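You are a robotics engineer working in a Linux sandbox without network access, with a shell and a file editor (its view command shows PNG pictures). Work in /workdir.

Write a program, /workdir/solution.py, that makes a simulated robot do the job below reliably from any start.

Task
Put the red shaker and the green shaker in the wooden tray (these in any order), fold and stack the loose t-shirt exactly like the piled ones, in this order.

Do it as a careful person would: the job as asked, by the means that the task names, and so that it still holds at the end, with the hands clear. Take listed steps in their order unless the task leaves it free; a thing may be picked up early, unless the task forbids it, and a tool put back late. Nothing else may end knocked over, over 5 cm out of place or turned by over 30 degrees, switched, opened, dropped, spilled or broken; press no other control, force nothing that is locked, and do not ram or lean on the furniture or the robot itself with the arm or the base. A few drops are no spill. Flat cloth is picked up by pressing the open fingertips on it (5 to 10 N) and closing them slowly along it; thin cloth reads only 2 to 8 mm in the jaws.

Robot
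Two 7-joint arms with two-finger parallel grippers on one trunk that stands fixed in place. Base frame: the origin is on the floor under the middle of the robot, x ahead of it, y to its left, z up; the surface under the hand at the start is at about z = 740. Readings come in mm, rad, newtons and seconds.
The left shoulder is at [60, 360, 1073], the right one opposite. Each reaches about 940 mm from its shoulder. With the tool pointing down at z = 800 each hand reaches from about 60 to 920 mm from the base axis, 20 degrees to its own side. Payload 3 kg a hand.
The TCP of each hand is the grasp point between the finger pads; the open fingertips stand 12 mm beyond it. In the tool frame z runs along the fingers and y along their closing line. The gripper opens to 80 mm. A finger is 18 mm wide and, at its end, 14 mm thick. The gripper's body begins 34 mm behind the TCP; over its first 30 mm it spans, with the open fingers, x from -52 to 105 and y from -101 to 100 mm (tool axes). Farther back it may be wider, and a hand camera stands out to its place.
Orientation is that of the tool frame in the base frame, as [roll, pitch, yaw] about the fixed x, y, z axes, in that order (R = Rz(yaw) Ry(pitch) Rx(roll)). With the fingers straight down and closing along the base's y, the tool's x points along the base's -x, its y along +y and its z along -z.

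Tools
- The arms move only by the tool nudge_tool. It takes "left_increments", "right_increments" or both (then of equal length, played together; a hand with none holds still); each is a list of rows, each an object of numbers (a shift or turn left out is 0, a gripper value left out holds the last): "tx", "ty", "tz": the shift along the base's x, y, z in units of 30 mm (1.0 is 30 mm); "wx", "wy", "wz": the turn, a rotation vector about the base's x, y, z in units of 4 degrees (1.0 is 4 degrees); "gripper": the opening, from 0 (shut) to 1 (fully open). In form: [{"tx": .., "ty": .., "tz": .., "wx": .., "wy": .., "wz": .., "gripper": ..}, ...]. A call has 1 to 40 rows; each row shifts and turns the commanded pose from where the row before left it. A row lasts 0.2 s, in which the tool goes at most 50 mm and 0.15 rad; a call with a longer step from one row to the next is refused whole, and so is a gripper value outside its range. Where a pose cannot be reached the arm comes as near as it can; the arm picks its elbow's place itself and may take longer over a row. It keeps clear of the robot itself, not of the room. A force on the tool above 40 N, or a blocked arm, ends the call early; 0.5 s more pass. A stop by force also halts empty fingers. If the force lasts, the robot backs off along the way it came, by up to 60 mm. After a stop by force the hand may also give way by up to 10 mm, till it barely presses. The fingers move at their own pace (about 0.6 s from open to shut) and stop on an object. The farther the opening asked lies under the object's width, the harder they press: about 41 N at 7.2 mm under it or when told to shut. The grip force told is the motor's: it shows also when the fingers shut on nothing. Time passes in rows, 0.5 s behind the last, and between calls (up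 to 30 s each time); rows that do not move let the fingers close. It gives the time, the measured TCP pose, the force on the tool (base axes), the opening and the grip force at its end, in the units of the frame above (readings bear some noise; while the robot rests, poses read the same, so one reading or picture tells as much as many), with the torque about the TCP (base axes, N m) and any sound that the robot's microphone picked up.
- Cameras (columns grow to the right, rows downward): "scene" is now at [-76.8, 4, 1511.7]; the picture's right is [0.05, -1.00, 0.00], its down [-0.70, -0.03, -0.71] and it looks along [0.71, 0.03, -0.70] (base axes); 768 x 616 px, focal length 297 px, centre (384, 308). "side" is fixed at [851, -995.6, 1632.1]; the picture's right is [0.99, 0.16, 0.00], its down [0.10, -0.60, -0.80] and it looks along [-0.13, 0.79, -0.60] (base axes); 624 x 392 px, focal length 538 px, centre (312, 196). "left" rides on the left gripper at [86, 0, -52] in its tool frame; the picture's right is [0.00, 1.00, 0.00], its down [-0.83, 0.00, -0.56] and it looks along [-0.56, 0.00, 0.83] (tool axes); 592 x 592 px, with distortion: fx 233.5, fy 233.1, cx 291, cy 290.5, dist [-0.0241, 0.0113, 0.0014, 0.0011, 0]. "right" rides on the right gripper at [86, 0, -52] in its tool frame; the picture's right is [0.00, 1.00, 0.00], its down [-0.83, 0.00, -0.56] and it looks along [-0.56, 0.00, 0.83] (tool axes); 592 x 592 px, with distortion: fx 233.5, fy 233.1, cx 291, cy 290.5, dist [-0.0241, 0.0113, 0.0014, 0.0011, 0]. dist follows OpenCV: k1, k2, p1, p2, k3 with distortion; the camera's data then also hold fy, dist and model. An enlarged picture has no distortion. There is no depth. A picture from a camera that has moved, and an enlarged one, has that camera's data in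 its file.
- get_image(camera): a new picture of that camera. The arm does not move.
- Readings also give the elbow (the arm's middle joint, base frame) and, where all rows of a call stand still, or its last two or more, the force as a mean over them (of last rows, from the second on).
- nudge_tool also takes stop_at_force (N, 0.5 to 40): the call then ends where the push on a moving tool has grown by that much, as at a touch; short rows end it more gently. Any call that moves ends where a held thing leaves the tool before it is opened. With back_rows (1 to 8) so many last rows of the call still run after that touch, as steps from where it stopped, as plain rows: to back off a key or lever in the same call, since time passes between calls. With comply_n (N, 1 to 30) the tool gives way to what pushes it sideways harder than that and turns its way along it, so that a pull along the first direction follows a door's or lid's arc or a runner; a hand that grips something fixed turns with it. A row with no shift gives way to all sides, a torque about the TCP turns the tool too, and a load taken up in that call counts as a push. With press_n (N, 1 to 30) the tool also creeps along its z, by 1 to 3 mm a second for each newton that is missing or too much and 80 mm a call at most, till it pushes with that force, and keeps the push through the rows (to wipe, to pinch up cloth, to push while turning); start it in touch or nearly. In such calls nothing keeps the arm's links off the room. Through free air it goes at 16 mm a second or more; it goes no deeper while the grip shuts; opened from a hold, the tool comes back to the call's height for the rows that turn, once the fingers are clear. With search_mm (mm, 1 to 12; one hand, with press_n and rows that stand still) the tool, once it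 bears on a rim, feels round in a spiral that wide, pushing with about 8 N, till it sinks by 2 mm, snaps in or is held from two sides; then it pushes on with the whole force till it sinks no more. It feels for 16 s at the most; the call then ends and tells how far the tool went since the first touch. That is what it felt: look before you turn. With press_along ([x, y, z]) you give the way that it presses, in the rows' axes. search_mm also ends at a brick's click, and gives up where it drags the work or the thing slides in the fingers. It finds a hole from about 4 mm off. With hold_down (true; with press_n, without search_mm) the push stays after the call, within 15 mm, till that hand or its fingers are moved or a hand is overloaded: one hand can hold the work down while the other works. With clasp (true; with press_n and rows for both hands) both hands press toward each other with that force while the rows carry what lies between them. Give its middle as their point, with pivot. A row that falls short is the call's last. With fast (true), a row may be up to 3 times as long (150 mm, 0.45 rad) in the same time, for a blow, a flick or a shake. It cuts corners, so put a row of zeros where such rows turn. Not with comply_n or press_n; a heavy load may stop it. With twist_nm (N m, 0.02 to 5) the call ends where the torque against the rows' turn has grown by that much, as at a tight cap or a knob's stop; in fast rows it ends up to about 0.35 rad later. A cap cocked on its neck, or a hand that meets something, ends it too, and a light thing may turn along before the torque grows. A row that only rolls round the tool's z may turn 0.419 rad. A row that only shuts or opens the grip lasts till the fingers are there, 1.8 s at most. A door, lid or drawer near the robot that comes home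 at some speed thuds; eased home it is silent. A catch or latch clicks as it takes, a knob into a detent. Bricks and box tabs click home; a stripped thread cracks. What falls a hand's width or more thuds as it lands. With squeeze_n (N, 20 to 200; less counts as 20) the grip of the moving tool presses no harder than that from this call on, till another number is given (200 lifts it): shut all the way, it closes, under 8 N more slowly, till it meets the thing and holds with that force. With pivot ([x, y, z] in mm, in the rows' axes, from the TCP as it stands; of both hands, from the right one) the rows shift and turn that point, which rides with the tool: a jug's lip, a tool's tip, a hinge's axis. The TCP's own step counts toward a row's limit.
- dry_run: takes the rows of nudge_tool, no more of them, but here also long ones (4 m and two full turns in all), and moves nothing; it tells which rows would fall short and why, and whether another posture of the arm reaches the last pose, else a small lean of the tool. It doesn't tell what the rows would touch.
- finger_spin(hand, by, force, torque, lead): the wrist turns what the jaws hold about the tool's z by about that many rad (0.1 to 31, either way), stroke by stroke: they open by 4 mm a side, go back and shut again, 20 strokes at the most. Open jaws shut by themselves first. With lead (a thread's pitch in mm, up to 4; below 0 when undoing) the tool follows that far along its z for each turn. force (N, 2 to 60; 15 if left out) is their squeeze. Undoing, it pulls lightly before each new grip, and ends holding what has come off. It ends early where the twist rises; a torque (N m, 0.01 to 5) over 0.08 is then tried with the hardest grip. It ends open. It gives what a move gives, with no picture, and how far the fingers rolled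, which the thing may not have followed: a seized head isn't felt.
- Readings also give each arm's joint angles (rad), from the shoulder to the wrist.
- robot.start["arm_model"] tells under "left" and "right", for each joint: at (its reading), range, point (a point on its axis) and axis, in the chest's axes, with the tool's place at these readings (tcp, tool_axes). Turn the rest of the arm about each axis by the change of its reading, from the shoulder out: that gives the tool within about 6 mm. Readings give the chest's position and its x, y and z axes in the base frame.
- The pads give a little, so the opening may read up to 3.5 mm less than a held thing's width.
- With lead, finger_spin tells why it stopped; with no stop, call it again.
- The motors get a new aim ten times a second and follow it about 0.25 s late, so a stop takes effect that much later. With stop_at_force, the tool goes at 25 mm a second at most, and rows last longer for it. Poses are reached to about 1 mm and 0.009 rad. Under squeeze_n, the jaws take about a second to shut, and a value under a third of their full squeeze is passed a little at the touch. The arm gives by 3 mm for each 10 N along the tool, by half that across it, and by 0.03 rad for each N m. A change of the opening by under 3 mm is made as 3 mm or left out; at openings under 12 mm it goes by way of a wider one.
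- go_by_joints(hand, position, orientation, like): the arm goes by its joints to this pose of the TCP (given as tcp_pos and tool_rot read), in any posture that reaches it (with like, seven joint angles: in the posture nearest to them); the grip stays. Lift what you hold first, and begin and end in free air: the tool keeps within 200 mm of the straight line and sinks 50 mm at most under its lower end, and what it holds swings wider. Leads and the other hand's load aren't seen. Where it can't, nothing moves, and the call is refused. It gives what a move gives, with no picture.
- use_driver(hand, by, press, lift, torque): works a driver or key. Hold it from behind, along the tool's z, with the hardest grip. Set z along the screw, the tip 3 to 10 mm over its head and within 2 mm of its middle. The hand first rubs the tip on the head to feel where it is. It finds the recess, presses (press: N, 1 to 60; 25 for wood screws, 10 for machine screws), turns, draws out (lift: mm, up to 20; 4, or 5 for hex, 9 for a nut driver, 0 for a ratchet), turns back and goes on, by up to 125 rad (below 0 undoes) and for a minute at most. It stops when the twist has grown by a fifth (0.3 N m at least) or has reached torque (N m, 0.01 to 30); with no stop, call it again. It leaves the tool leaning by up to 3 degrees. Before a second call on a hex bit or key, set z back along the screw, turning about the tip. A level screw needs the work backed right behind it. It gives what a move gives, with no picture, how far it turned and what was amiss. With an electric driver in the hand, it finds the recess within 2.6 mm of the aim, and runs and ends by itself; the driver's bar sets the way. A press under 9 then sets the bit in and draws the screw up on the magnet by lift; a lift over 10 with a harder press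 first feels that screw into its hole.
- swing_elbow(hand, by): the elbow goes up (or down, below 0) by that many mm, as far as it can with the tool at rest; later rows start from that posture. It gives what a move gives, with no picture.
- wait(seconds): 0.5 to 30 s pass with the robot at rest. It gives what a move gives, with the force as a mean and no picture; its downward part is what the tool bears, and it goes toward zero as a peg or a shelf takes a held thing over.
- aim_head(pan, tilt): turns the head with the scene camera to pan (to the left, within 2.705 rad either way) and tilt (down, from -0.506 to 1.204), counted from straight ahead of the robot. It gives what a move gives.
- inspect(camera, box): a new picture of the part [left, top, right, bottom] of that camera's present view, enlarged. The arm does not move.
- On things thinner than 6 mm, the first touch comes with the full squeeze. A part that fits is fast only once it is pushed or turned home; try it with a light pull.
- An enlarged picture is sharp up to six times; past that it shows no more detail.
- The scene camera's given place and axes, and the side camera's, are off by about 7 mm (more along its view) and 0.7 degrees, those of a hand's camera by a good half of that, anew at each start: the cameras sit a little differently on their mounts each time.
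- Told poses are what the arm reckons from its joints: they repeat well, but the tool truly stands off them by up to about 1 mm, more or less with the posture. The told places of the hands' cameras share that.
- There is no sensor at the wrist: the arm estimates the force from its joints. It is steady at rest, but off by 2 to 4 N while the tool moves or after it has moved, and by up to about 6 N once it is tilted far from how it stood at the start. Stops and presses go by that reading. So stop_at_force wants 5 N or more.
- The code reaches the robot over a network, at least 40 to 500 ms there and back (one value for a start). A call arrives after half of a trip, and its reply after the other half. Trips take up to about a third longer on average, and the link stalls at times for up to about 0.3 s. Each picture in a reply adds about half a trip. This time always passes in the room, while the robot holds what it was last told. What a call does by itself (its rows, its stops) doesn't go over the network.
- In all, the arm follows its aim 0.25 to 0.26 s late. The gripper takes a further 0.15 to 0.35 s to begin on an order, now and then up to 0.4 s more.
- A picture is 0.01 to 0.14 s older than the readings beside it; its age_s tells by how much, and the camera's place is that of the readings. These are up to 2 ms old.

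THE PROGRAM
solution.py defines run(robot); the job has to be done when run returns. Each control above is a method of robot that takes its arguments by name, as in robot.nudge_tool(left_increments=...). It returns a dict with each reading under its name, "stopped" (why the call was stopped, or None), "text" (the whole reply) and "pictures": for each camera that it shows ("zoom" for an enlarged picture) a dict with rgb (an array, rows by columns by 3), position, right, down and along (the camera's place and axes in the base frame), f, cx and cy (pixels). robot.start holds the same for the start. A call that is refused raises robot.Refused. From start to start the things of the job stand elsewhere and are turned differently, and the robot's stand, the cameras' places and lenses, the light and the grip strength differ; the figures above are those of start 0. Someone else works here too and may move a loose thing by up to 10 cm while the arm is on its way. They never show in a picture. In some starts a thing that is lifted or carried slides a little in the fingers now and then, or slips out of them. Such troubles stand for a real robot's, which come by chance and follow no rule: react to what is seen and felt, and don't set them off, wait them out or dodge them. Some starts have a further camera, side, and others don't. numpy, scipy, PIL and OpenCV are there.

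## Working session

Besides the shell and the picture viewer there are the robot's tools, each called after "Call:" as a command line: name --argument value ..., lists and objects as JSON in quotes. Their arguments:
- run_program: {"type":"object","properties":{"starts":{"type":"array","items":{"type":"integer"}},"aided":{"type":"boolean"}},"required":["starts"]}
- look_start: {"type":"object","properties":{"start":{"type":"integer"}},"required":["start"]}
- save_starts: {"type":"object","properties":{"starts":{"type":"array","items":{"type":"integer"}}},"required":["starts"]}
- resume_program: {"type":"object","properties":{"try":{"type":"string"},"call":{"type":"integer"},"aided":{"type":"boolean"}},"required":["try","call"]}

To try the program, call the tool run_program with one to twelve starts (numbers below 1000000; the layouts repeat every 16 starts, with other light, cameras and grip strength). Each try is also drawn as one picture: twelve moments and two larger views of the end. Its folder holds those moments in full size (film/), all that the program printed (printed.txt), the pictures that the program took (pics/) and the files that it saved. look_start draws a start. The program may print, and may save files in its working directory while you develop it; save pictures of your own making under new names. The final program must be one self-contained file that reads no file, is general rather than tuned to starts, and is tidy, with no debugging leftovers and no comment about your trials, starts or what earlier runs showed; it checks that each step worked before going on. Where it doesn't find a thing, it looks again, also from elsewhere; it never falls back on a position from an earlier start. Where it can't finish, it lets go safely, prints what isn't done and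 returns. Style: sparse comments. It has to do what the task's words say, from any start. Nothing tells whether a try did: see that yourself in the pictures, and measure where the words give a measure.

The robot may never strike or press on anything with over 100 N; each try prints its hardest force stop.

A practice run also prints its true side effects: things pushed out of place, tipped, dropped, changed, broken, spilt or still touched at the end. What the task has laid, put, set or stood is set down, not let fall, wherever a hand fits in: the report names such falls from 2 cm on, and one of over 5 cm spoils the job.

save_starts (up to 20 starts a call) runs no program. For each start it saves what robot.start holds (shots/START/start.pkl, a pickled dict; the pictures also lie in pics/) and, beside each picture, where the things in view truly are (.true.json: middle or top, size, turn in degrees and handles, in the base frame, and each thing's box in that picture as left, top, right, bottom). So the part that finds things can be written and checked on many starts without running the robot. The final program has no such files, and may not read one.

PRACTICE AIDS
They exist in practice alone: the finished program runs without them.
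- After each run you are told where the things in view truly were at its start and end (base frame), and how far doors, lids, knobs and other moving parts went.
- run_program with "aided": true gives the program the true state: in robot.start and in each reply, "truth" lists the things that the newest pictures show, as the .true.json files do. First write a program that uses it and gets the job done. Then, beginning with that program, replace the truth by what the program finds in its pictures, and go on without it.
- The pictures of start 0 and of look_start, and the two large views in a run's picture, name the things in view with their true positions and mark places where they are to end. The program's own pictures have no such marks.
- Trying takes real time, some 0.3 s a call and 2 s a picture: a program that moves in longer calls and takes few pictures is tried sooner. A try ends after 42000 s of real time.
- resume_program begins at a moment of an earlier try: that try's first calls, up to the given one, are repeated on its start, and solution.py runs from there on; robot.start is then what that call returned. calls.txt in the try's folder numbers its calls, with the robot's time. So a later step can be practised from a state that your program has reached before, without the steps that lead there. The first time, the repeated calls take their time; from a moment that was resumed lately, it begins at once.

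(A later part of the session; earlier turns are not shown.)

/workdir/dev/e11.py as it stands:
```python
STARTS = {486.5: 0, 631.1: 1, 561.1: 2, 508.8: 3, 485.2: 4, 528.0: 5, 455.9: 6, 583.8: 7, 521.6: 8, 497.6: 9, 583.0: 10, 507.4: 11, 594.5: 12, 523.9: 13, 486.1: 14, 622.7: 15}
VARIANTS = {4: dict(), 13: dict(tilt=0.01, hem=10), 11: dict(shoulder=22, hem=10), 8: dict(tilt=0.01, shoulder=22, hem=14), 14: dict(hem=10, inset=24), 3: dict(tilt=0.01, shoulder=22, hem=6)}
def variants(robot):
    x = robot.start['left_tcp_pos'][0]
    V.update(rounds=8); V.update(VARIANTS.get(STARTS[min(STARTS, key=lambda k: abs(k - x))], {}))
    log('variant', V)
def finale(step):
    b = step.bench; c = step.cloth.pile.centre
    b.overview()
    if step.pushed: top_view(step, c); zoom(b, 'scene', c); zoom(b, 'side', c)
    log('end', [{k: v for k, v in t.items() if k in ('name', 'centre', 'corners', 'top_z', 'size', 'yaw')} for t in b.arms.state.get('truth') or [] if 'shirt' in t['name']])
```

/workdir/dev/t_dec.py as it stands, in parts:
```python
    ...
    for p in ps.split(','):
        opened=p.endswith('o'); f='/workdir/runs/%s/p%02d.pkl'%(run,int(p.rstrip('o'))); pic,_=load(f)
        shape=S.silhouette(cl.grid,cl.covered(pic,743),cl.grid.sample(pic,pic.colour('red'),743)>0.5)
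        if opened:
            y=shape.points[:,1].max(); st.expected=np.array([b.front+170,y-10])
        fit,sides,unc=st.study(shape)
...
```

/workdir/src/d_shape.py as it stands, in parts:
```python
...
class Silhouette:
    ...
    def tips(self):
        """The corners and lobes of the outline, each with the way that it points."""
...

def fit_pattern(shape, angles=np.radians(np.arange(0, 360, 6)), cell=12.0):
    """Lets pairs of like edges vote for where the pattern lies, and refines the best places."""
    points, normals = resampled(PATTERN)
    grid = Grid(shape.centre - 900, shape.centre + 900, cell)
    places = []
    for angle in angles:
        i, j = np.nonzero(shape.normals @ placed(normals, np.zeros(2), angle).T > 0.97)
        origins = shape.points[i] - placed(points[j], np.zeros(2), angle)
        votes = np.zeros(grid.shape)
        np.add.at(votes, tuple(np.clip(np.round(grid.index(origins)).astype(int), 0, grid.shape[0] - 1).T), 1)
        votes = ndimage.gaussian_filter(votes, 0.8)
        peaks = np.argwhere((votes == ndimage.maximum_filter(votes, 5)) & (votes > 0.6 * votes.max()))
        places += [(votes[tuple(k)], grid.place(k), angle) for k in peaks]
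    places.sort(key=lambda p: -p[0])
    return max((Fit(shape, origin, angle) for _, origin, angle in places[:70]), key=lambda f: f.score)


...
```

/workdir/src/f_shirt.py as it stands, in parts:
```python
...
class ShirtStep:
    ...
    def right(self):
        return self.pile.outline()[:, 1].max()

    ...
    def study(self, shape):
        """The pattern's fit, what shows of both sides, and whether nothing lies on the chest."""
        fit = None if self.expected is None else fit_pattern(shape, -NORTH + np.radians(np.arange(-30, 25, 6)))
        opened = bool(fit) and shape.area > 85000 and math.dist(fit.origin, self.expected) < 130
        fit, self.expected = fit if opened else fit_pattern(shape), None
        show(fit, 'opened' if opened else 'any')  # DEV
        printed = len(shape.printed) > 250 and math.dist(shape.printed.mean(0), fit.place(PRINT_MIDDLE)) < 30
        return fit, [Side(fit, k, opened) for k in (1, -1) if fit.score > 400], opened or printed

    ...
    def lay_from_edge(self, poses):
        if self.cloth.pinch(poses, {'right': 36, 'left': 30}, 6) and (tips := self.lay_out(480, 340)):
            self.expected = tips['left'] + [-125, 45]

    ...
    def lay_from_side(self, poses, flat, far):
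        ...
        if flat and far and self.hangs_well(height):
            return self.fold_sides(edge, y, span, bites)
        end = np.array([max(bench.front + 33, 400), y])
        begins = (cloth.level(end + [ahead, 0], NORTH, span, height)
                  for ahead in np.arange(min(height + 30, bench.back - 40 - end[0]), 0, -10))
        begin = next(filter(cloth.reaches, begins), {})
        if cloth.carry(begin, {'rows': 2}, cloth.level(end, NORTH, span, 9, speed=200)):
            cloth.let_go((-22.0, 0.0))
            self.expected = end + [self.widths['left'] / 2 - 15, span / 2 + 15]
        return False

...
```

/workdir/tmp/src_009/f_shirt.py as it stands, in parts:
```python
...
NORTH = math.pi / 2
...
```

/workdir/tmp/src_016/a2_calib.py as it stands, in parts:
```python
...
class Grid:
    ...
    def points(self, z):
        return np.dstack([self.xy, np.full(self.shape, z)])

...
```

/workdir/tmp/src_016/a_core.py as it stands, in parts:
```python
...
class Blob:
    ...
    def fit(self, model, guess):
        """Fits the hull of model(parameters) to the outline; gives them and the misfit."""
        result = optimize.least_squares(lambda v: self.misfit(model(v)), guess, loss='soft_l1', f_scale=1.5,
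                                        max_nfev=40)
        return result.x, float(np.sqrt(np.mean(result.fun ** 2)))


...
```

View /workdir/tmp/m.png

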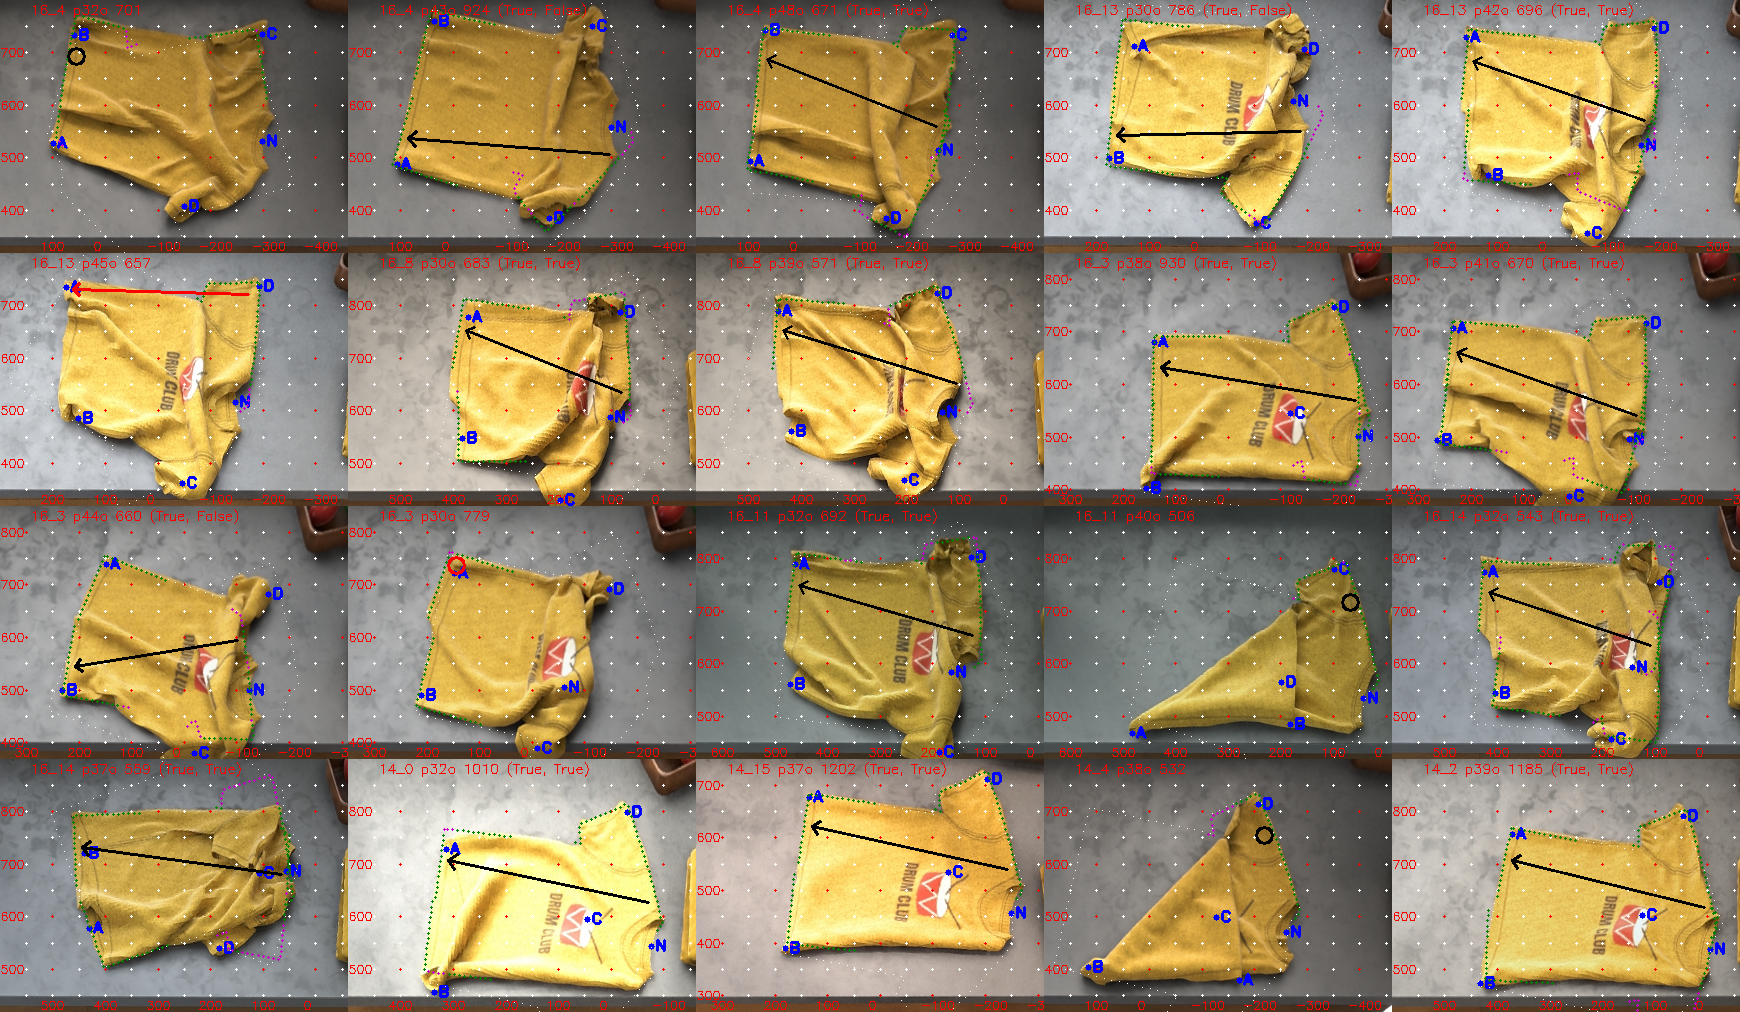

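```bash
cd /workdir; rm -f tmp/mock/log.txt; timeout 550 python3 dev/t_dec.py 5 016_start4:32o 016_start13:45o 2>&1 | tail -5;  grep -E '\] (fit|side)' tmp/mock/log.txt | cut -c1-200;  timeout 550 python3 dev/t_dec.py 6 016_start4:24,27,35,38,51 016_start13:27,36,39 016_start11:27,35,38,43,46 016_start8:27,36,42,45 016_start14:27,45,48 016_start3:27,36 014_start0:30 014_start15:35 014_start2:37 014_start4:29,36 014_start13:62,65 014_start11:37 2>&1 | tail
```

```text
[24.5|1] fit any score 701 origin [ 597.08 -319.37] angle 105 matched 0.45 area 116
[24.5|1] side 1 hem False tip [ 479.73 -287.58] shoulder None
[24.5|1] side -1 hem True tip [ 743.31 -290.02] shoulder 0.82 turn 0.15
[24.3|3] fit any score 657 origin [689.01 204.81] angle 239 matched 0.37 area 111
[24.3|3] side 1 hem False tip [730.92 161.45] shoulder 0.84 turn 0.12
[24.3|3] side -1 hem False tip None shoulder None
```

View /workdir/tmp/m.png

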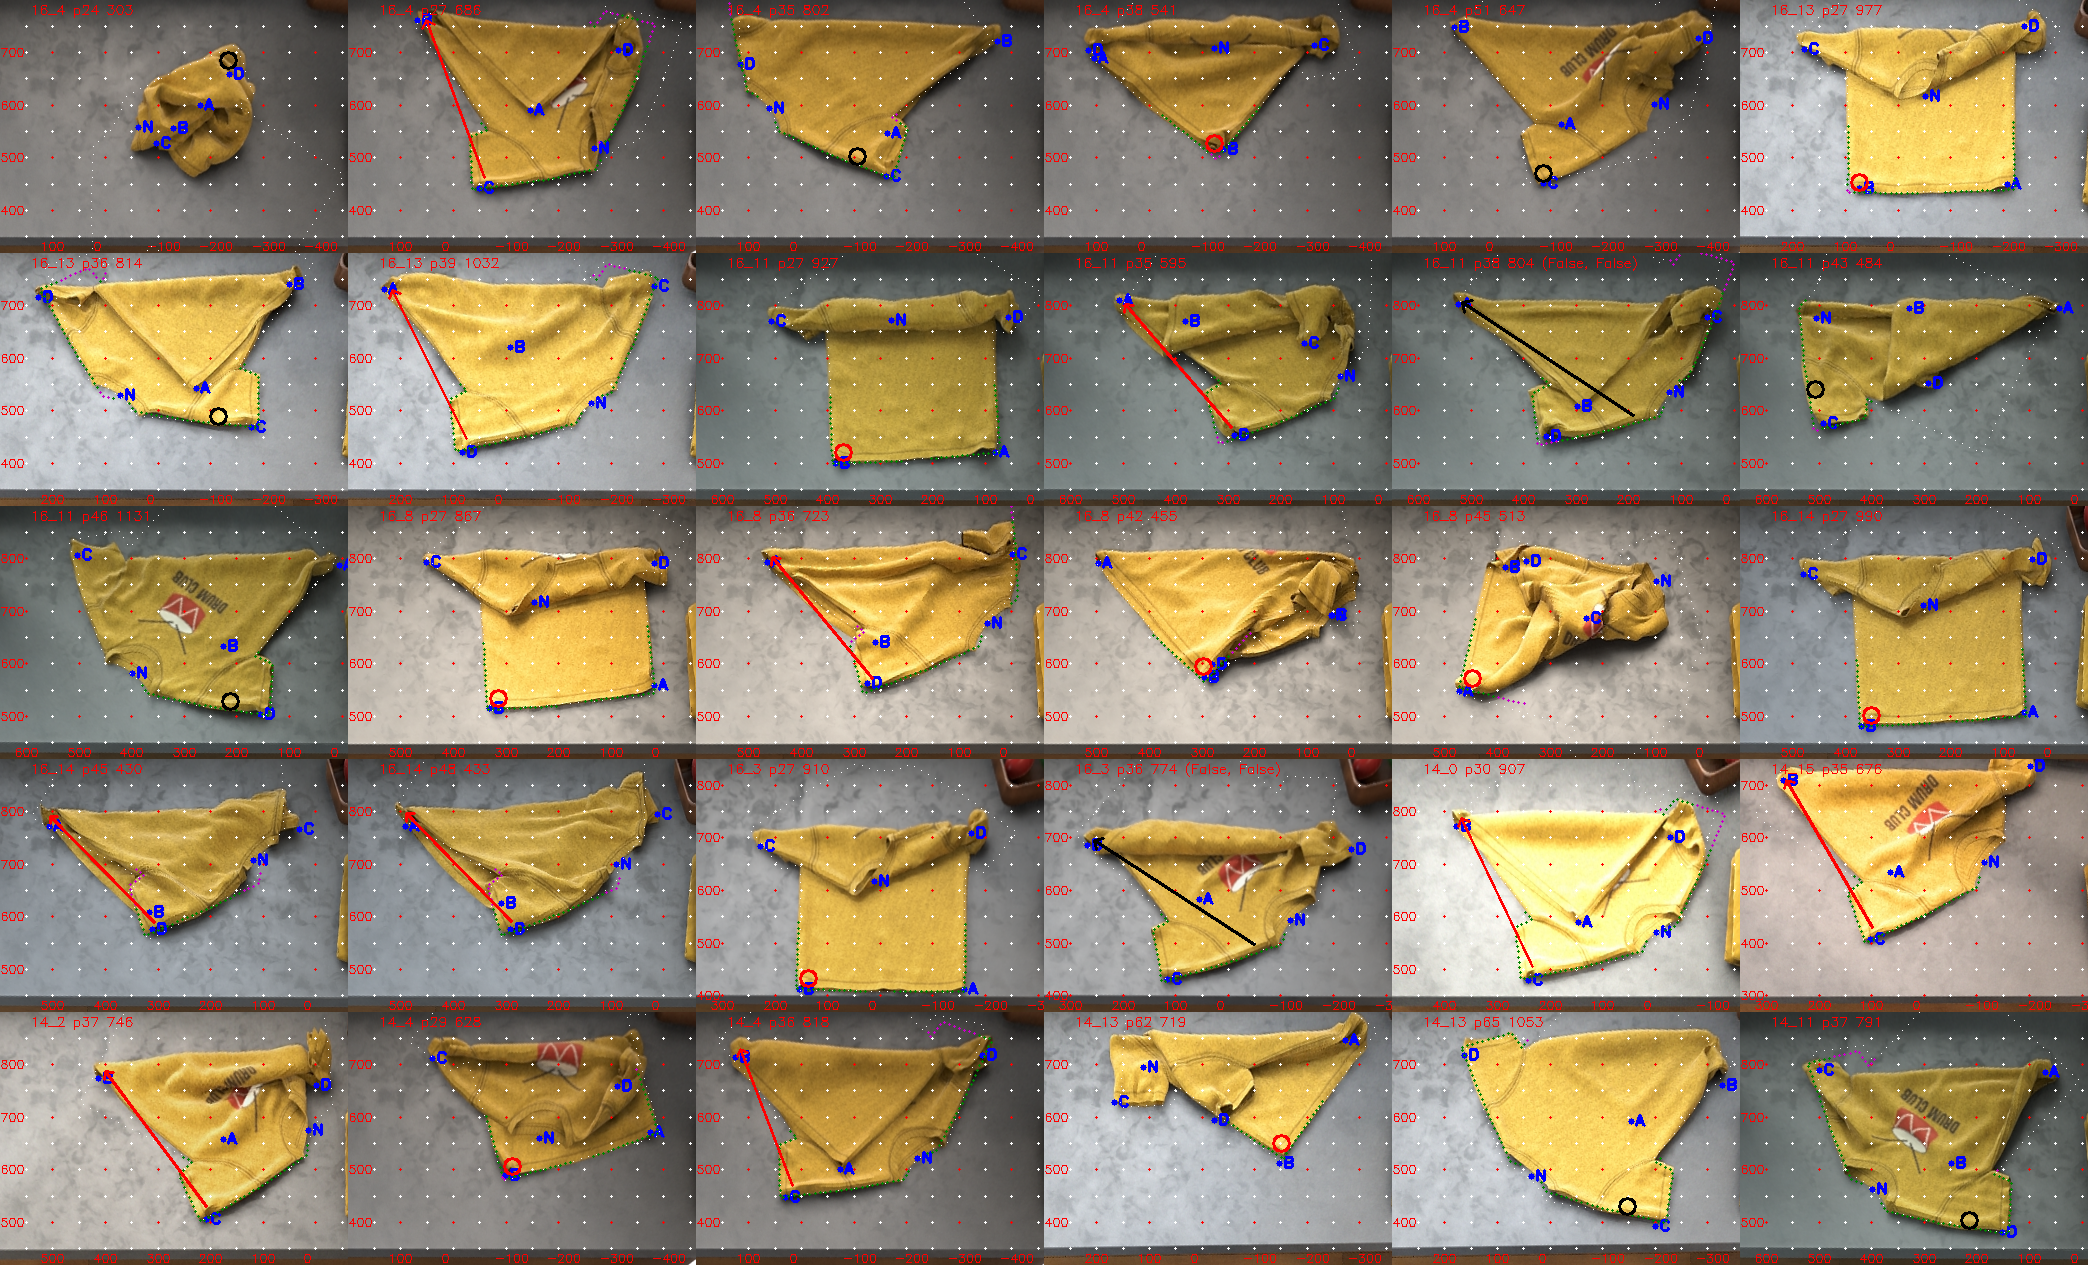

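```bash
cd /workdir; python3 - <<'E'
s=open('src/d_shape.py').read()
s=s.replace('''def fit_pattern(shape, angles=np.radians(np.arange(0, 360, 6)), cell=12.0):
    """Lets pairs of like edges vote for where the pattern lies, and refines the best places."""''','''def fit_pattern(shape, hem=None, cell=12.0):
    """Lets pairs of like edges vote for where the pattern lies, and refines the best places.
    Given a place for the hem, it looks only there, with the collar to the right."""''')
s=s.replace("    for angle in angles:\n        i, j","    for angle in np.radians(np.arange(0, 360, 6) if hem is None else np.arange(252, 283, 6)):\n        i, j")
s=s.replace("""        votes = ndimage.gaussian_filter(votes, 0.8)
""","""        votes = ndimage.gaussian_filter(votes, 0.8)
        if hem is not None:
            votes *= np.linalg.norm(grid.xy - hem, axis=-1) < 70
""")
s=s.replace("for _, origin, angle in places[:70]), key=lambda f: f.score)","for _, origin, angle in places[:70]), key=lambda f: f.score, default=None)")
open('src/d_shape.py','w').write(s)
s=open('src/f_shirt.py').read()
s=s.replace("""        fit = None if self.expected is None else fit_pattern(shape, -NORTH + np.radians(np.arange(-30, 25, 6)))
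        opened = bool(fit) and shape.area > 85000 and math.dist(fit.origin, self.expected) < 130
""","""        fit = self.expected is not None and shape.area > 85000 and fit_pattern(shape, self.expected)
        opened = bool(fit) and fit.score > 400
""")
s=s.replace("self.expected = tips['left'] + [-125, 45]","self.expected = tips['left'] + [-135, 35]")
s=s.replace("self.expected = end + [self.widths['left'] / 2 - 15, span / 2 + 15]","self.expected = end + [85 if flat else 135, span / 2 + 5]")
open('src/f_shirt.py','w').write(s)
s=open('dev/t_dec.py').read()
s=s.replace("opened=p.endswith('o')","opened=p[-1] in 'est'").replace("p.rstrip('o')","p.rstrip('est')")
s=s.replace("y=shape.points[:,1].max(); st.expected=np.array([b.front+170,y-10])","y=shape.points[:,1].max(); st.expected=np.array([max(b.front+340,725)-135 if p[-1]=='e' else max(b.front+33,400)+(85 if p[-1]=='s' else 135),y-5])")
open('dev/t_dec.py','w').write(s)
E
dev/build.sh dev/e11.py; rm -f tmp/mock/log.txt; timeout 550 python3 dev/t_dec.py 4 016_start4:32e,48e 016_start13:42e,45e 016_start8:39e 016_start3:38t,41e,44e 014_start0:32t 014_start15:37t 014_start2:39t 016_start11:40t 2>&1 | tail -5; grep -E '\] (fit)' tmp/mock/log.txt | cut -c1-200; grep -h 'fit any' runs/016_start3/log.txt | sed -n '6p'; grep -h 'held at\|hanging print' tmp/mock/log.txt
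```

```text
[24.5|0] fit opened score 666 origin [652.11  76.83] angle 258 matched 0.40 area 116
[24.5|1] fit opened score 671 origin [588.19  86.89] angle 266 matched 0.41 area 111
[24.3|2] fit opened score 696 origin [595.01 174.07] angle 261 matched 0.35 area 110
[24.3|2] fit opened score 651 origin [594.47 181.32] angle 260 matched 0.35 area 111
[24.1|3] fit opened score 571 origin [681.64 505.13] angle 254 matched 0.35 area 103
[23.9|4] fit opened score 930 origin [548.79 146.88] angle 263 matched 0.50 area 109
[23.9|4] fit opened score 670 origin [567.49 251.4 ] angle 263 matched 0.33 area 103
[23.9|5] fit opened score 660 origin [607.29 206.15] angle 250 matched 0.34 area 96
[23.5|5] fit opened score 1010 origin [630.32 333.5 ] angle 258 matched 0.61 area 120
[24.1|6] fit opened score 1202 origin [534.56 159.12] angle 259 matched 0.65 area 116
[24.1|7] fit opened score 1185 origin [621.68 405.47] angle 258 matched 0.64 area 115
[24.1|9] fit any score 506 origin [648.45 443.61] angle 252 matched 0.31 area 74
[350.7|4620] fit any score 932 origin [549.1  146.84] angle 263 matched 0.50 area 109
```

View /workdir/tmp/m.png

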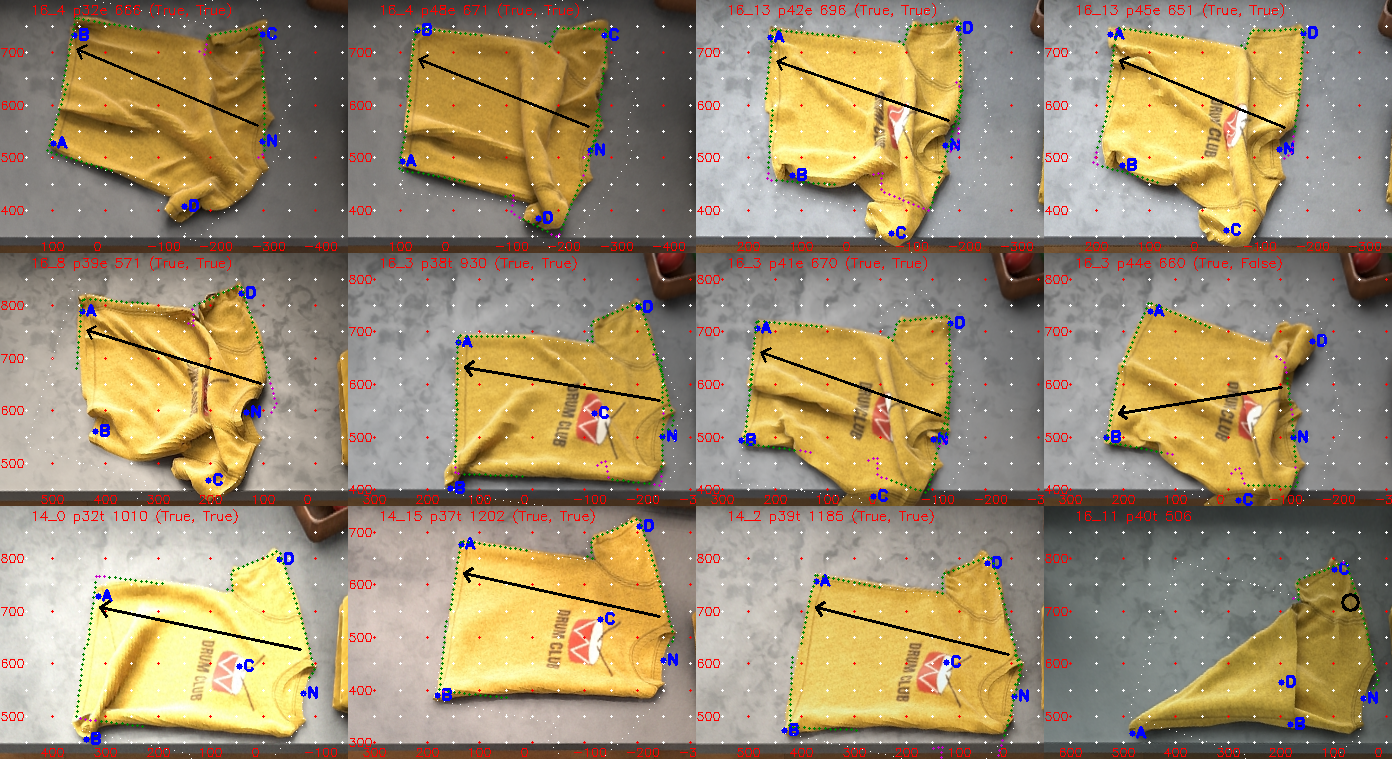

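```bash
cd /workdir; ls; wc -l src/*.py; cat src/f_shirt.py
```

```text
__pycache__
dev
pics
runs
shots
solution.py
src
start0
tmp
  116 src/a2_calib.py
  350 src/a_core.py
  109 src/b_shakers.py
  273 src/c_bench.py
  208 src/d_shape.py
  258 src/e_cloth.py
  342 src/f_shirt.py
   29 src/g_job.py
   33 src/z_dev.py
 1718 total


# ---------------------------------------------------------------- the shirt

HANG = 520.0
HOLD_SPAN = 383.0
SMALL_BITE = 26.0


class ShirtStep:
    """Spreads the shirt, lays it face up on both its sides with the collar to the right, and folds it onto the pile.
    Along the shirt, the left hand holds the hem and the right hand the shoulder."""

    def __init__(self, bench, tray):
        self.bench, self.arms, self.cloth = bench, bench.arms, Cloth(bench, tray)
        self.pile = self.cloth.pile
        self.length = 2 * self.pile.half[0] + COLLAR_RISE + V.get('longer', 15)
        # The shoulders unroll a little on the way to the pile, so they are folded in further.
        self.widths = {'left': 2 * self.pile.half[1] + V.get('hem', 2), 'right': 2 * self.pile.half[1] - V.get('shoulder', 18)}
        self.expected, self.pushed, self.liked = None, 0.0, np.array([-0.4, 0.0])
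        log('pile', self.pile.centre, self.pile.angle, self.pile.half, self.pile.height, 'room', self.right(), self.cloth.left, 'mark', self.pile.mark)  # DEV

    def right(self):
        return self.pile.outline()[:, 1].max()

    def run(self):
        holds = edges = 0
        for _ in range(V.get('rounds', 30)):
            shape = self.find()
            fit, sides, uncovered = self.study(shape)
            by_edge = not edges and self.edge_hold(sides)
            if holds < 5 and (hold := self.side_hold(sides, by_corner=uncovered or not (by_edge or edges))):
                holds += 1
                if self.lay_from_side(*hold) and self.stack():
                    return self.push_back()
            elif by_edge:
                edges += 1
                self.lay_from_edge(by_edge)
            else:
                self.spread(*self.first_hold(shape, sides))
                holds = edges = 0
            self.put_down()
        raise Trouble('the t-shirt could not be folded neatly')

    def study(self, shape):
        """The pattern's fit, what shows of both sides, and whether nothing lies on the chest."""
        fit = self.expected is not None and shape.area > 85000 and fit_pattern(shape, self.expected)
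        opened = bool(fit) and fit.score > 400
        fit, self.expected = fit if opened else fit_pattern(shape), None
        show(fit, 'opened' if opened else 'any')  # DEV
        printed = len(shape.printed) > 250 and math.dist(shape.printed.mean(0), fit.place(PRINT_MIDDLE)) < 30
        return fit, [Side(fit, k, opened) for k in (1, -1) if fit.score > 400], opened or printed

    def find(self):
        cloth = self.cloth
        for _ in range(3):
            shape = cloth.look() or cloth.look(above=self.free_middle())
            if shape:
                return shape
            self.take_off_pile()
            self.put_down()
        raise Trouble('the loose t-shirt was not found')

    def free_middle(self):
        return np.array([max(self.bench.front + 180, 520), (self.right() + self.cloth.left) / 2 - 40])

    def put_down(self):
        """Lowers what a hand may still hold onto the free table and opens."""
        cloth, arms = self.cloth, self.arms
        holding = [h for h in HANDS if cloth.holds([h])]
        high = max((arms.aim[h][2] - self.bench.table for h in holding), default=0)
        if high > 55:
            rest = {h: self.bench.parked(h) for h in HANDS if h not in holding}
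            arms.play({h: shifted(p, z=max(0.0, self.bench.table + 280 - p[2])) for h, p in arms.aim.items()})
            for height in (max(high, 280), 45):
                arms.play({**rest, **{h: cloth.carrying(h, [*(self.free_middle() + [0, 150 * SIDE[h] * (not rest)]), height],
                                                        -SIDE[h] * NORTH) for h in holding}})
        low = [h for h in HANDS if arms.shut[h] or arms.aim[h][2] < self.bench.table + 60]
        if low:
            cloth.let_go(opening=60, hands=low)

    def first_hold(self, shape, sides):
        """Where the left hand takes the shirt, and whether that is the hem. Best is a corner of the hem,
        as the opposite sleeve then hangs lowest; next a shoulder; else an end that stands out."""
        places = [(s.corner(), s.hem.angle + math.pi, True) for s in sides if s.hem]
        places += [(s.shoulder.site((335, s.k * 180)), s.shoulder.angle, False) for s in sides if s.shoulder]
        if not places:
            shape = self.cloth.footprint(shape) or shape
        self.liked = leftward(self.liked)
        tips = sorted(shape.tips(), key=lambda t: -self.liked @ t[0] - np.linalg.norm(t[0] - shape.centre))
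        log('tips', [t[0].round() for t in tips], 'known', [(p[0].round(), p[2]) for p in places])  # DEV
        places += [(xy - 22 * way, angle_of(way), False) for xy, way in tips] + [(shape.centre, math.pi, False)]
        for xy, way, at_hem in places:
            bearing = self.arms.bearing('left', xy)
            p = self.cloth.touching('left', xy, bearing - math.pi * (math.cos(way - bearing) > 0), turns=(0.0, 0.2, 0.4))
            if p is not None:
                return p, at_hem
        raise Trouble('the t-shirt is out of reach')

    def spread(self, first, at_hem):
        """Hangs the shirt from one hand and trails it across the table, the hem to the left if that is held.
        Then lifts it by both ends and lays it out."""
        cloth, arms = self.cloth, self.arms
        if not cloth.pinch({'left': first}, {'left': 34 if at_hem else 50}):
            return
        x, y = max(self.bench.front + 150, 500), max(self.right() + 75, -310)
        begin, end = (y + 20, y + HANG + 10) if at_hem else (y + HANG + 10, y)
        if not cloth.carry({'left': shifted(arms.aim['left'], z=50), 'speed': 130},
                           {'left': cloth.carrying('left', [x, begin, HANG], -NORTH)}, {'rows': 2},
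                           {'left': cloth.carrying('left', [x, end, 24], -NORTH), 'speed': 200}, hands=['left']):
            return
        cloth.let_go(opening=40, hands=['left'])
        held, free = HANDS if at_hem else HANDS[::-1]
        trail = cloth.look(12)
        tips = sorted(trail.tips() if trail else [], key=lambda t: math.dist(t[0], (x, end)))
        log('ends', [t[0].round() for t in tips])  # DEV
        options = (cloth.pair_poses({held: a - 20 * u, free: b - 14 * v})
                   for a, u in tips[:2] for b, v in tips[:-3:-1] if math.dist(a, b) > 280)
        poses = next(filter(None, options), None)
        if poses and cloth.pinch(poses, {held: 36 if at_hem else 46, free: 40}, 6):
            self.lay_out(370, 310 if at_hem else 330)

    def lay_out(self, height, depth):
        """Lifts the shirt with both hands, pulls it taut and lays it down away from the robot. Gives where they end."""
        cloth, arms, bench = self.cloth, self.arms, self.bench
        cloth.join()
        end = np.array([max(bench.front + depth, 385 + depth), max(self.right() + 70, -345)])
        while cloth.tray.room(end) > -60:
            end += (0, 10) if end[1] + 630 < cloth.left else (-10, 0)
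        end[1] += 235
        begin, middle, span = np.array([max(end[0] - 345, 370), end[1]]), cloth.middle(), cloth.span() - 3
        if not cloth.carry(cloth.level(middle, cloth.line, span, 60, speed=150),
                           cloth.level((middle + begin) / 2, (cloth.line + NORTH) / 2, max(span, 220), 0.7 * height),
                           cloth.level(begin, NORTH, max(span, 220), height)):
            return None
        arms.play(cloth.level(begin, NORTH, 500, height), stop_at_force=5)
        log('taut', span, '->', cloth.span(), hs(arms, *HANDS))  # DEV
        span = 0.96 * cloth.span()
        if not cloth.holds() or not cloth.carry(cloth.level(begin, NORTH, span, height - 60), {'rows': 1},
                                                cloth.level(end, NORTH, span, 18, speed=200)):
            return None
        tips = {h: cloth.tip(h) for h in HANDS}
        cloth.let_go((10.0, 0.0), 40)
        return tips

    def edge_hold(self, sides):
        """Poses at a corner of the hem and at the sleeve on its side. From there the whole shirt falls open."""
        options = (self.cloth.pair_poses({'left': s.corner(), 'right': s.shoulder.site((V.get('sleeve', 303), s.k * 222))})
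                   for s in sides if s.shoulder and s.corner() is not None)
        return next(filter(None, options), None)

    def lay_from_edge(self, poses):
        if self.cloth.pinch(poses, {'right': 36, 'left': 30}, 6) and (tips := self.lay_out(480, 340)):
            self.expected = tips['left'] + [-135, 35]

    def side_hold(self, sides, by_corner):
        """Poses on one side's fold line at the shoulder and at the hem; if the hem is not flat there, at its corner."""
        options = []
        for s in sides:
            inner, outer = s.k * self.widths['right'] / 2, s.k * self.widths['left'] / 2
            if s.shoulder and (s.hem or by_corner and s.tip is not None):
                sites = {'right': s.shoulder.site((shoulder_line(inner) - 18, inner)),
                         'left': s.hem.place((15, outer)) if s.hem else s.tip}
                if poses := self.cloth.pair_poses(sites):
                    options.append((poses, bool(s.hem), s.k == 1))
        return max(options, key=lambda option: option[1:], default=None)

    def lay_from_side(self, poses, flat, far):
        """Lifts the shirt on a fold line. If it hangs well, with the print in front and that side behind,
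        folds it on the other side too and gives True; else lays it out for the next hold."""
        cloth, arms, bench = self.cloth, self.arms, self.bench
        bites = cloth.pinch(poses, {'right': SMALL_BITE, 'left': V.get('hem_bite', 44) if flat else 30}, 4, least=1.75)
        if not bites:
            return False
        cloth.join()
        middle, span = cloth.middle(), cloth.span() + 2
        y = max(self.right() + max(55, self.push_needed() + 25), -290) + 232
        edge = max(bench.front + 45, 470)
        height = self.widths['right'] / 2 + SLEEVE[1] + (17 if flat else 32)
        above = np.array([edge + height - self.widths['right'] + V.get('drag', 37), y])
        if not cloth.carry(cloth.level(middle, cloth.line, span, 50, speed=140),
                           cloth.level((middle + above) / 2, (cloth.line + NORTH) / 2, span, 0.75 * height),
                           cloth.level(above, NORTH, span, height), {'rows': 1}):
            return False
        taut = max(span - 2, HOLD_SPAN) + V.get('tension', 12)
        arms.play(cloth.level(above, NORTH, taut, height, speed=15), {'rows': 2}, stop_at_force=7)
        log('stretched', span - 2, '->', cloth.span(), bites, hs(arms, *HANDS))  # DEV
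        span = cloth.span() - 1
        if not cloth.holds():
            return False
        if not (flat and far): self.hangs_well(height)  # DEV
        if flat and far and self.hangs_well(height):
            return self.fold_sides(edge, y, span, bites)
        end = np.array([max(bench.front + 33, 400), y])
        begins = (cloth.level(end + [ahead, 0], NORTH, span, height)
                  for ahead in np.arange(min(height + 30, bench.back - 40 - end[0]), 0, -10))
        begin = next(filter(cloth.reaches, begins), {})
        if cloth.carry(begin, {'rows': 2}, cloth.level(end, NORTH, span, 9, speed=200)):
            cloth.let_go((-22.0, 0.0))
            self.expected = end + [85 if flat else 135, span / 2 + 5]
        return False

    def hangs_well(self, height):
        shape = self.cloth.look_hanging()
        if not shape:
            return False
        hem, shoulder = (self.widths[h] / 2 for h in HANDS)
        origin = (self.bench.table + height + 15 - hem, self.cloth.tip('left')[1] + 15)
        fit = Fit(shape, origin, -NORTH, joined(folded_half(hem, shoulder), HALF_PATTERN))
        show(fit, 'hanging')  # DEV
        log('hanging print', len(shape.printed), fit.local(shape.printed.mean(0)) if len(shape.printed) else '', 'holds', fit.local([[self.bench.table + height, self.cloth.tip(h)[1]] for h in HANDS]).round().tolist(), 'beyond %.0f' % fit.beyond.max(), 'low edge', np.array([fit.edge(1, -1, a, a + 50) for a in (10, 90, 170)]))  # DEV
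        collar = Fit(shape, fit.origin, fit.angle, part=(400, -50))
        held = collar.local((self.bench.table + height, self.cloth.tip('right')[1]))
        log('held at', held, '%.2f' % collar.matched.mean())  # DEV
        return len(shape.printed) > 0 and fit.score > V.get('gate', 1100) and abs(held[1] - shoulder) < V.get('off', 20)

    def fold_sides(self, edge, y, span, bites):
        """Lays the hanging side down towards the robot, then the rest back over it, so that it folds at x = edge."""
        ways = {}
        for hand in HANDS:
            w = self.widths[hand] - (bites[hand] - SMALL_BITE) / 2
            way = ((-0.594 * w - 8, 0.655 * w), (-33, w - 35), (5, w - 35), (0.55 * w, 0.45 * w + 5), (w - 5, 12))
            ways[hand] = [(edge + x, y + SIDE[hand] * span / 2, z) for x, z in way]
        if not self.cloth.carry(*[self.cloth.both(dict(zip(ways, points)), NORTH, speed=150) for points in zip(*ways.values())]):
            return False
        self.cloth.let_go((22.0, 0.0))
        return True

    def find_strip(self):
        """The shirt with both sides folded in, if it is straight and has the print in its middle."""
        shape = self.cloth.look(16)
        if not shape or not len(shape.printed):
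            return None
        half = folded_half(self.widths['left'] / 2 + 3, self.widths['right'] / 2)
        fit = max((Fit(shape, shape.centre - 205 * heading(angle), angle, joined(half, half))
                   for angle in -NORTH + np.linspace(-0.3, 0.3, 7)), key=lambda f: f.score)
        show(fit, 'strip')  # DEV
        log('widths', [(a, np.round(fit.edge(1, -1, a, a + 50)), np.round(fit.edge(1, 1, a, a + 50))) for a in range(10, 350, 55)], 'ends', fit.edge(0, -1, -60, 60), fit.edge(0, 1, -60, 60), 'print', fit.local(shape.printed.mean(0)), 'beyond %.0f' % fit.beyond.max())  # DEV
        centred = abs(fit.local(shape.printed.mean(0))[1] - self.pile.mark[1]) < V.get('centred', 25)
        return fit if centred and fit.score > V.get('strip', 950) and fit.beyond.max() < V.get('beyond', 28) else None

    def over_pile(self, drag, span=135.0, bite=54.0, shift=0.0, higher=0.0):
        """The steps at the beginning and at the end of the lay onto the pile."""
        pile, way, hang = self.pile, heading(self.pile.angle), self.length - bite / 2
        end = pile.centre + shift * leftward(way) - (pile.half[0] + V.get('back', 11.5) - bite / 2) * way
        return (self.cloth.level(end + (hang + drag) * way, pile.angle + NORTH, span, pile.height + hang + 5 + higher, speed=150),
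                self.cloth.level(end, pile.angle + NORTH, span, pile.height + V.get('rest', 25), tilt=0.35 * way, speed=130))

    def push_needed(self):
        """How far the pile has to go to the left for both hands to reach over it."""
        for shift in range(0, 250, 10):
            if all(map(self.cloth.reaches, self.over_pile(30, shift=shift))):
                return shift + 10 if shift else 0
        raise Trouble('the pile is out of reach')

    def push_pile(self, shift, lean):
        """Pushes the lowest shirt sideways with the open fingers, and the pile with it."""
        cloth, arms, pile = self.cloth, self.arms, self.pile
        way = np.sign(shift) * leftward(heading(pile.angle))
        touch = pile.centre - (pile.half[1] + 14) * way
        before, after = (cloth.at('right', [*(touch + go * way), 9], angle_of(-way), lean * way) for go in (-16, abs(shift)))
        self.bench.park()
        arms.travel('right', shifted(before, z=150))
        stop = arms.play({'right': shifted(before, z=75), 'grip': {'right': FULL_OPENING}}) or arms.play({'right': before}, stop_at_force=8)
        if not stop:
            stop = arms.play({'right': after}, stop_at_force=15)
        log('pushed', shift, stop, arms.aim['right'] - after, hs(arms, 'right'))  # DEV
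        was, back = pile.centre, shifted(arms.aim['right'], -16 * way)
        pile.centre = was + max(0.0, (cloth.tip('right') - touch) @ way) * way
        arms.play({'right': back, 'speed': 60}, {'right': shifted(back, -30 * way, 150)})
        pile.follow(cloth.patch_at(cloth.from_above(pile.centre), pile.centre), 0.0, 9.0)
        self.pushed += (pile.centre - was) @ leftward(heading(pile.angle))

    def push_back(self):
        for _ in range(3):
            if self.pushed > 30:
                self.push_pile(-self.pushed, 0.72)
        log('pushed back', self.pushed)  # DEV

    def pinch_strip(self, fit):
        along = NECK[0] - self.length
        edges = {h: fit.edge(1, SIDE[h], along - 30, along + 30) - SIDE[h] * V.get('inset', 27) for h in HANDS}
        sites = {h: fit.place((along, edge)) for h, edge in edges.items()}
        poses = edges['left'] - edges['right'] > 105 and self.cloth.pair_poses(sites)
        return poses and self.cloth.pinch(poses, dict.fromkeys(HANDS, V.get('bite', 54)), 7, least=4.3, press=9, strokes=8)

    def stack(self):
        """Lifts the strip across its middle and lays it on the pile with the collar's half on top."""
        cloth, arms = self.cloth, self.arms
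        fit = bites = None
        for _ in range(5):
            fit = self.find_strip()
            if not fit:
                break
            if _ == 0: top_view(self, fit.shape.centre)  # DEV
            if shift := self.push_needed():
                self.push_pile(shift, 0.45)
            elif bites := self.pinch_strip(fit):
                break
            self.put_down()
        if not bites:
            return False
        cloth.join()
        middle, span, way = cloth.middle(), cloth.span() + 9, heading(fit.angle)
        bite = np.mean(list(bites.values()))
        drag = next((d for d in range(V.get('drag2', 50), 0, -5) if cloth.reaches(self.over_pile(d, span, bite)[0])), 0)
        begin, end = self.over_pile(drag, span, bite)
        peel = [cloth.level(middle + go * way, cloth.line, span, z, speed=speed)
                for go, z, speed in ((0, 40, 100), (50, 140, 150), (130, 205, 150))]
        start = [*(middle + 130 * way), cloth.line]
        goal = [*((begin['left'] + begin['right'])[:2] / 2), self.pile.angle + NORTH]
        turn = [cloth.level(v[:2], v[2], span, self.pile.height + self.length, speed=150) for v in np.linspace(start, goal, 5)[1:-1]]
        log('stacking drag', drag, 'span', span, bites)  # DEV
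        if not cloth.carry(*peel, *turn, begin, {'rows': 2}):
            return False
        log('over pile', hs(arms, *HANDS)); zoom(self.bench, 'side', self.pile.centre + [60, 0], 200, (0, 280))  # DEV
        if not cloth.carry(end):
            return False
        log('on pile', hs(arms, *HANDS))  # DEV
        cloth.let_go(-24 * heading(self.pile.angle), 34)
        stack = cloth.measure_pile(self.pile.centre)
        zoom(self.bench, 'scene', self.pile.centre); zoom(self.bench, 'side', self.pile.centre)  # DEV
        if stack and self.is_neat(stack):
            self.pile = cloth.pile = stack
            return True
        self.take_off_pile()
        return False

    def is_neat(self, stack):
        """Whether the shirt lies on the pile, flat, with the print in its place and nothing standing out."""
        pile = self.pile
        mark = relative(placed(stack.mark, stack.centre, stack.angle), pile.centre, pile.angle)
        beyond = -stack.blobs[-1].misfit(stack.corners(pile.centre, pile.angle, pile.half))
        log('stack', relative(stack.centre, pile.centre, pile.angle), '%.2f' % (stack.angle - pile.angle), stack.half - pile.half, 'height', stack.height - pile.height, 'mark', mark, mark - pile.mark, 'beyond %.0f' % beyond.max(), beyond[::3].round())  # DEV
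        return 10 < stack.height - pile.height < 45 and math.dist(mark, pile.mark) < 35 and beyond.max() < V.get('neat', 25)

    def take_off_pile(self):
        cloth, pile = self.cloth, self.pile
        xy = pile.centre + 40 * heading(pile.angle)
        p = cloth.touching('right', xy, pile.angle + NORTH, height=pile.height + 8)
        if p is not None and cloth.pinch({'right': p}, {'right': 50}):
            cloth.carry({'right': cloth.carrying('right', [*xy, 470], p[3]), 'speed': 150}, hands=['right'])
```

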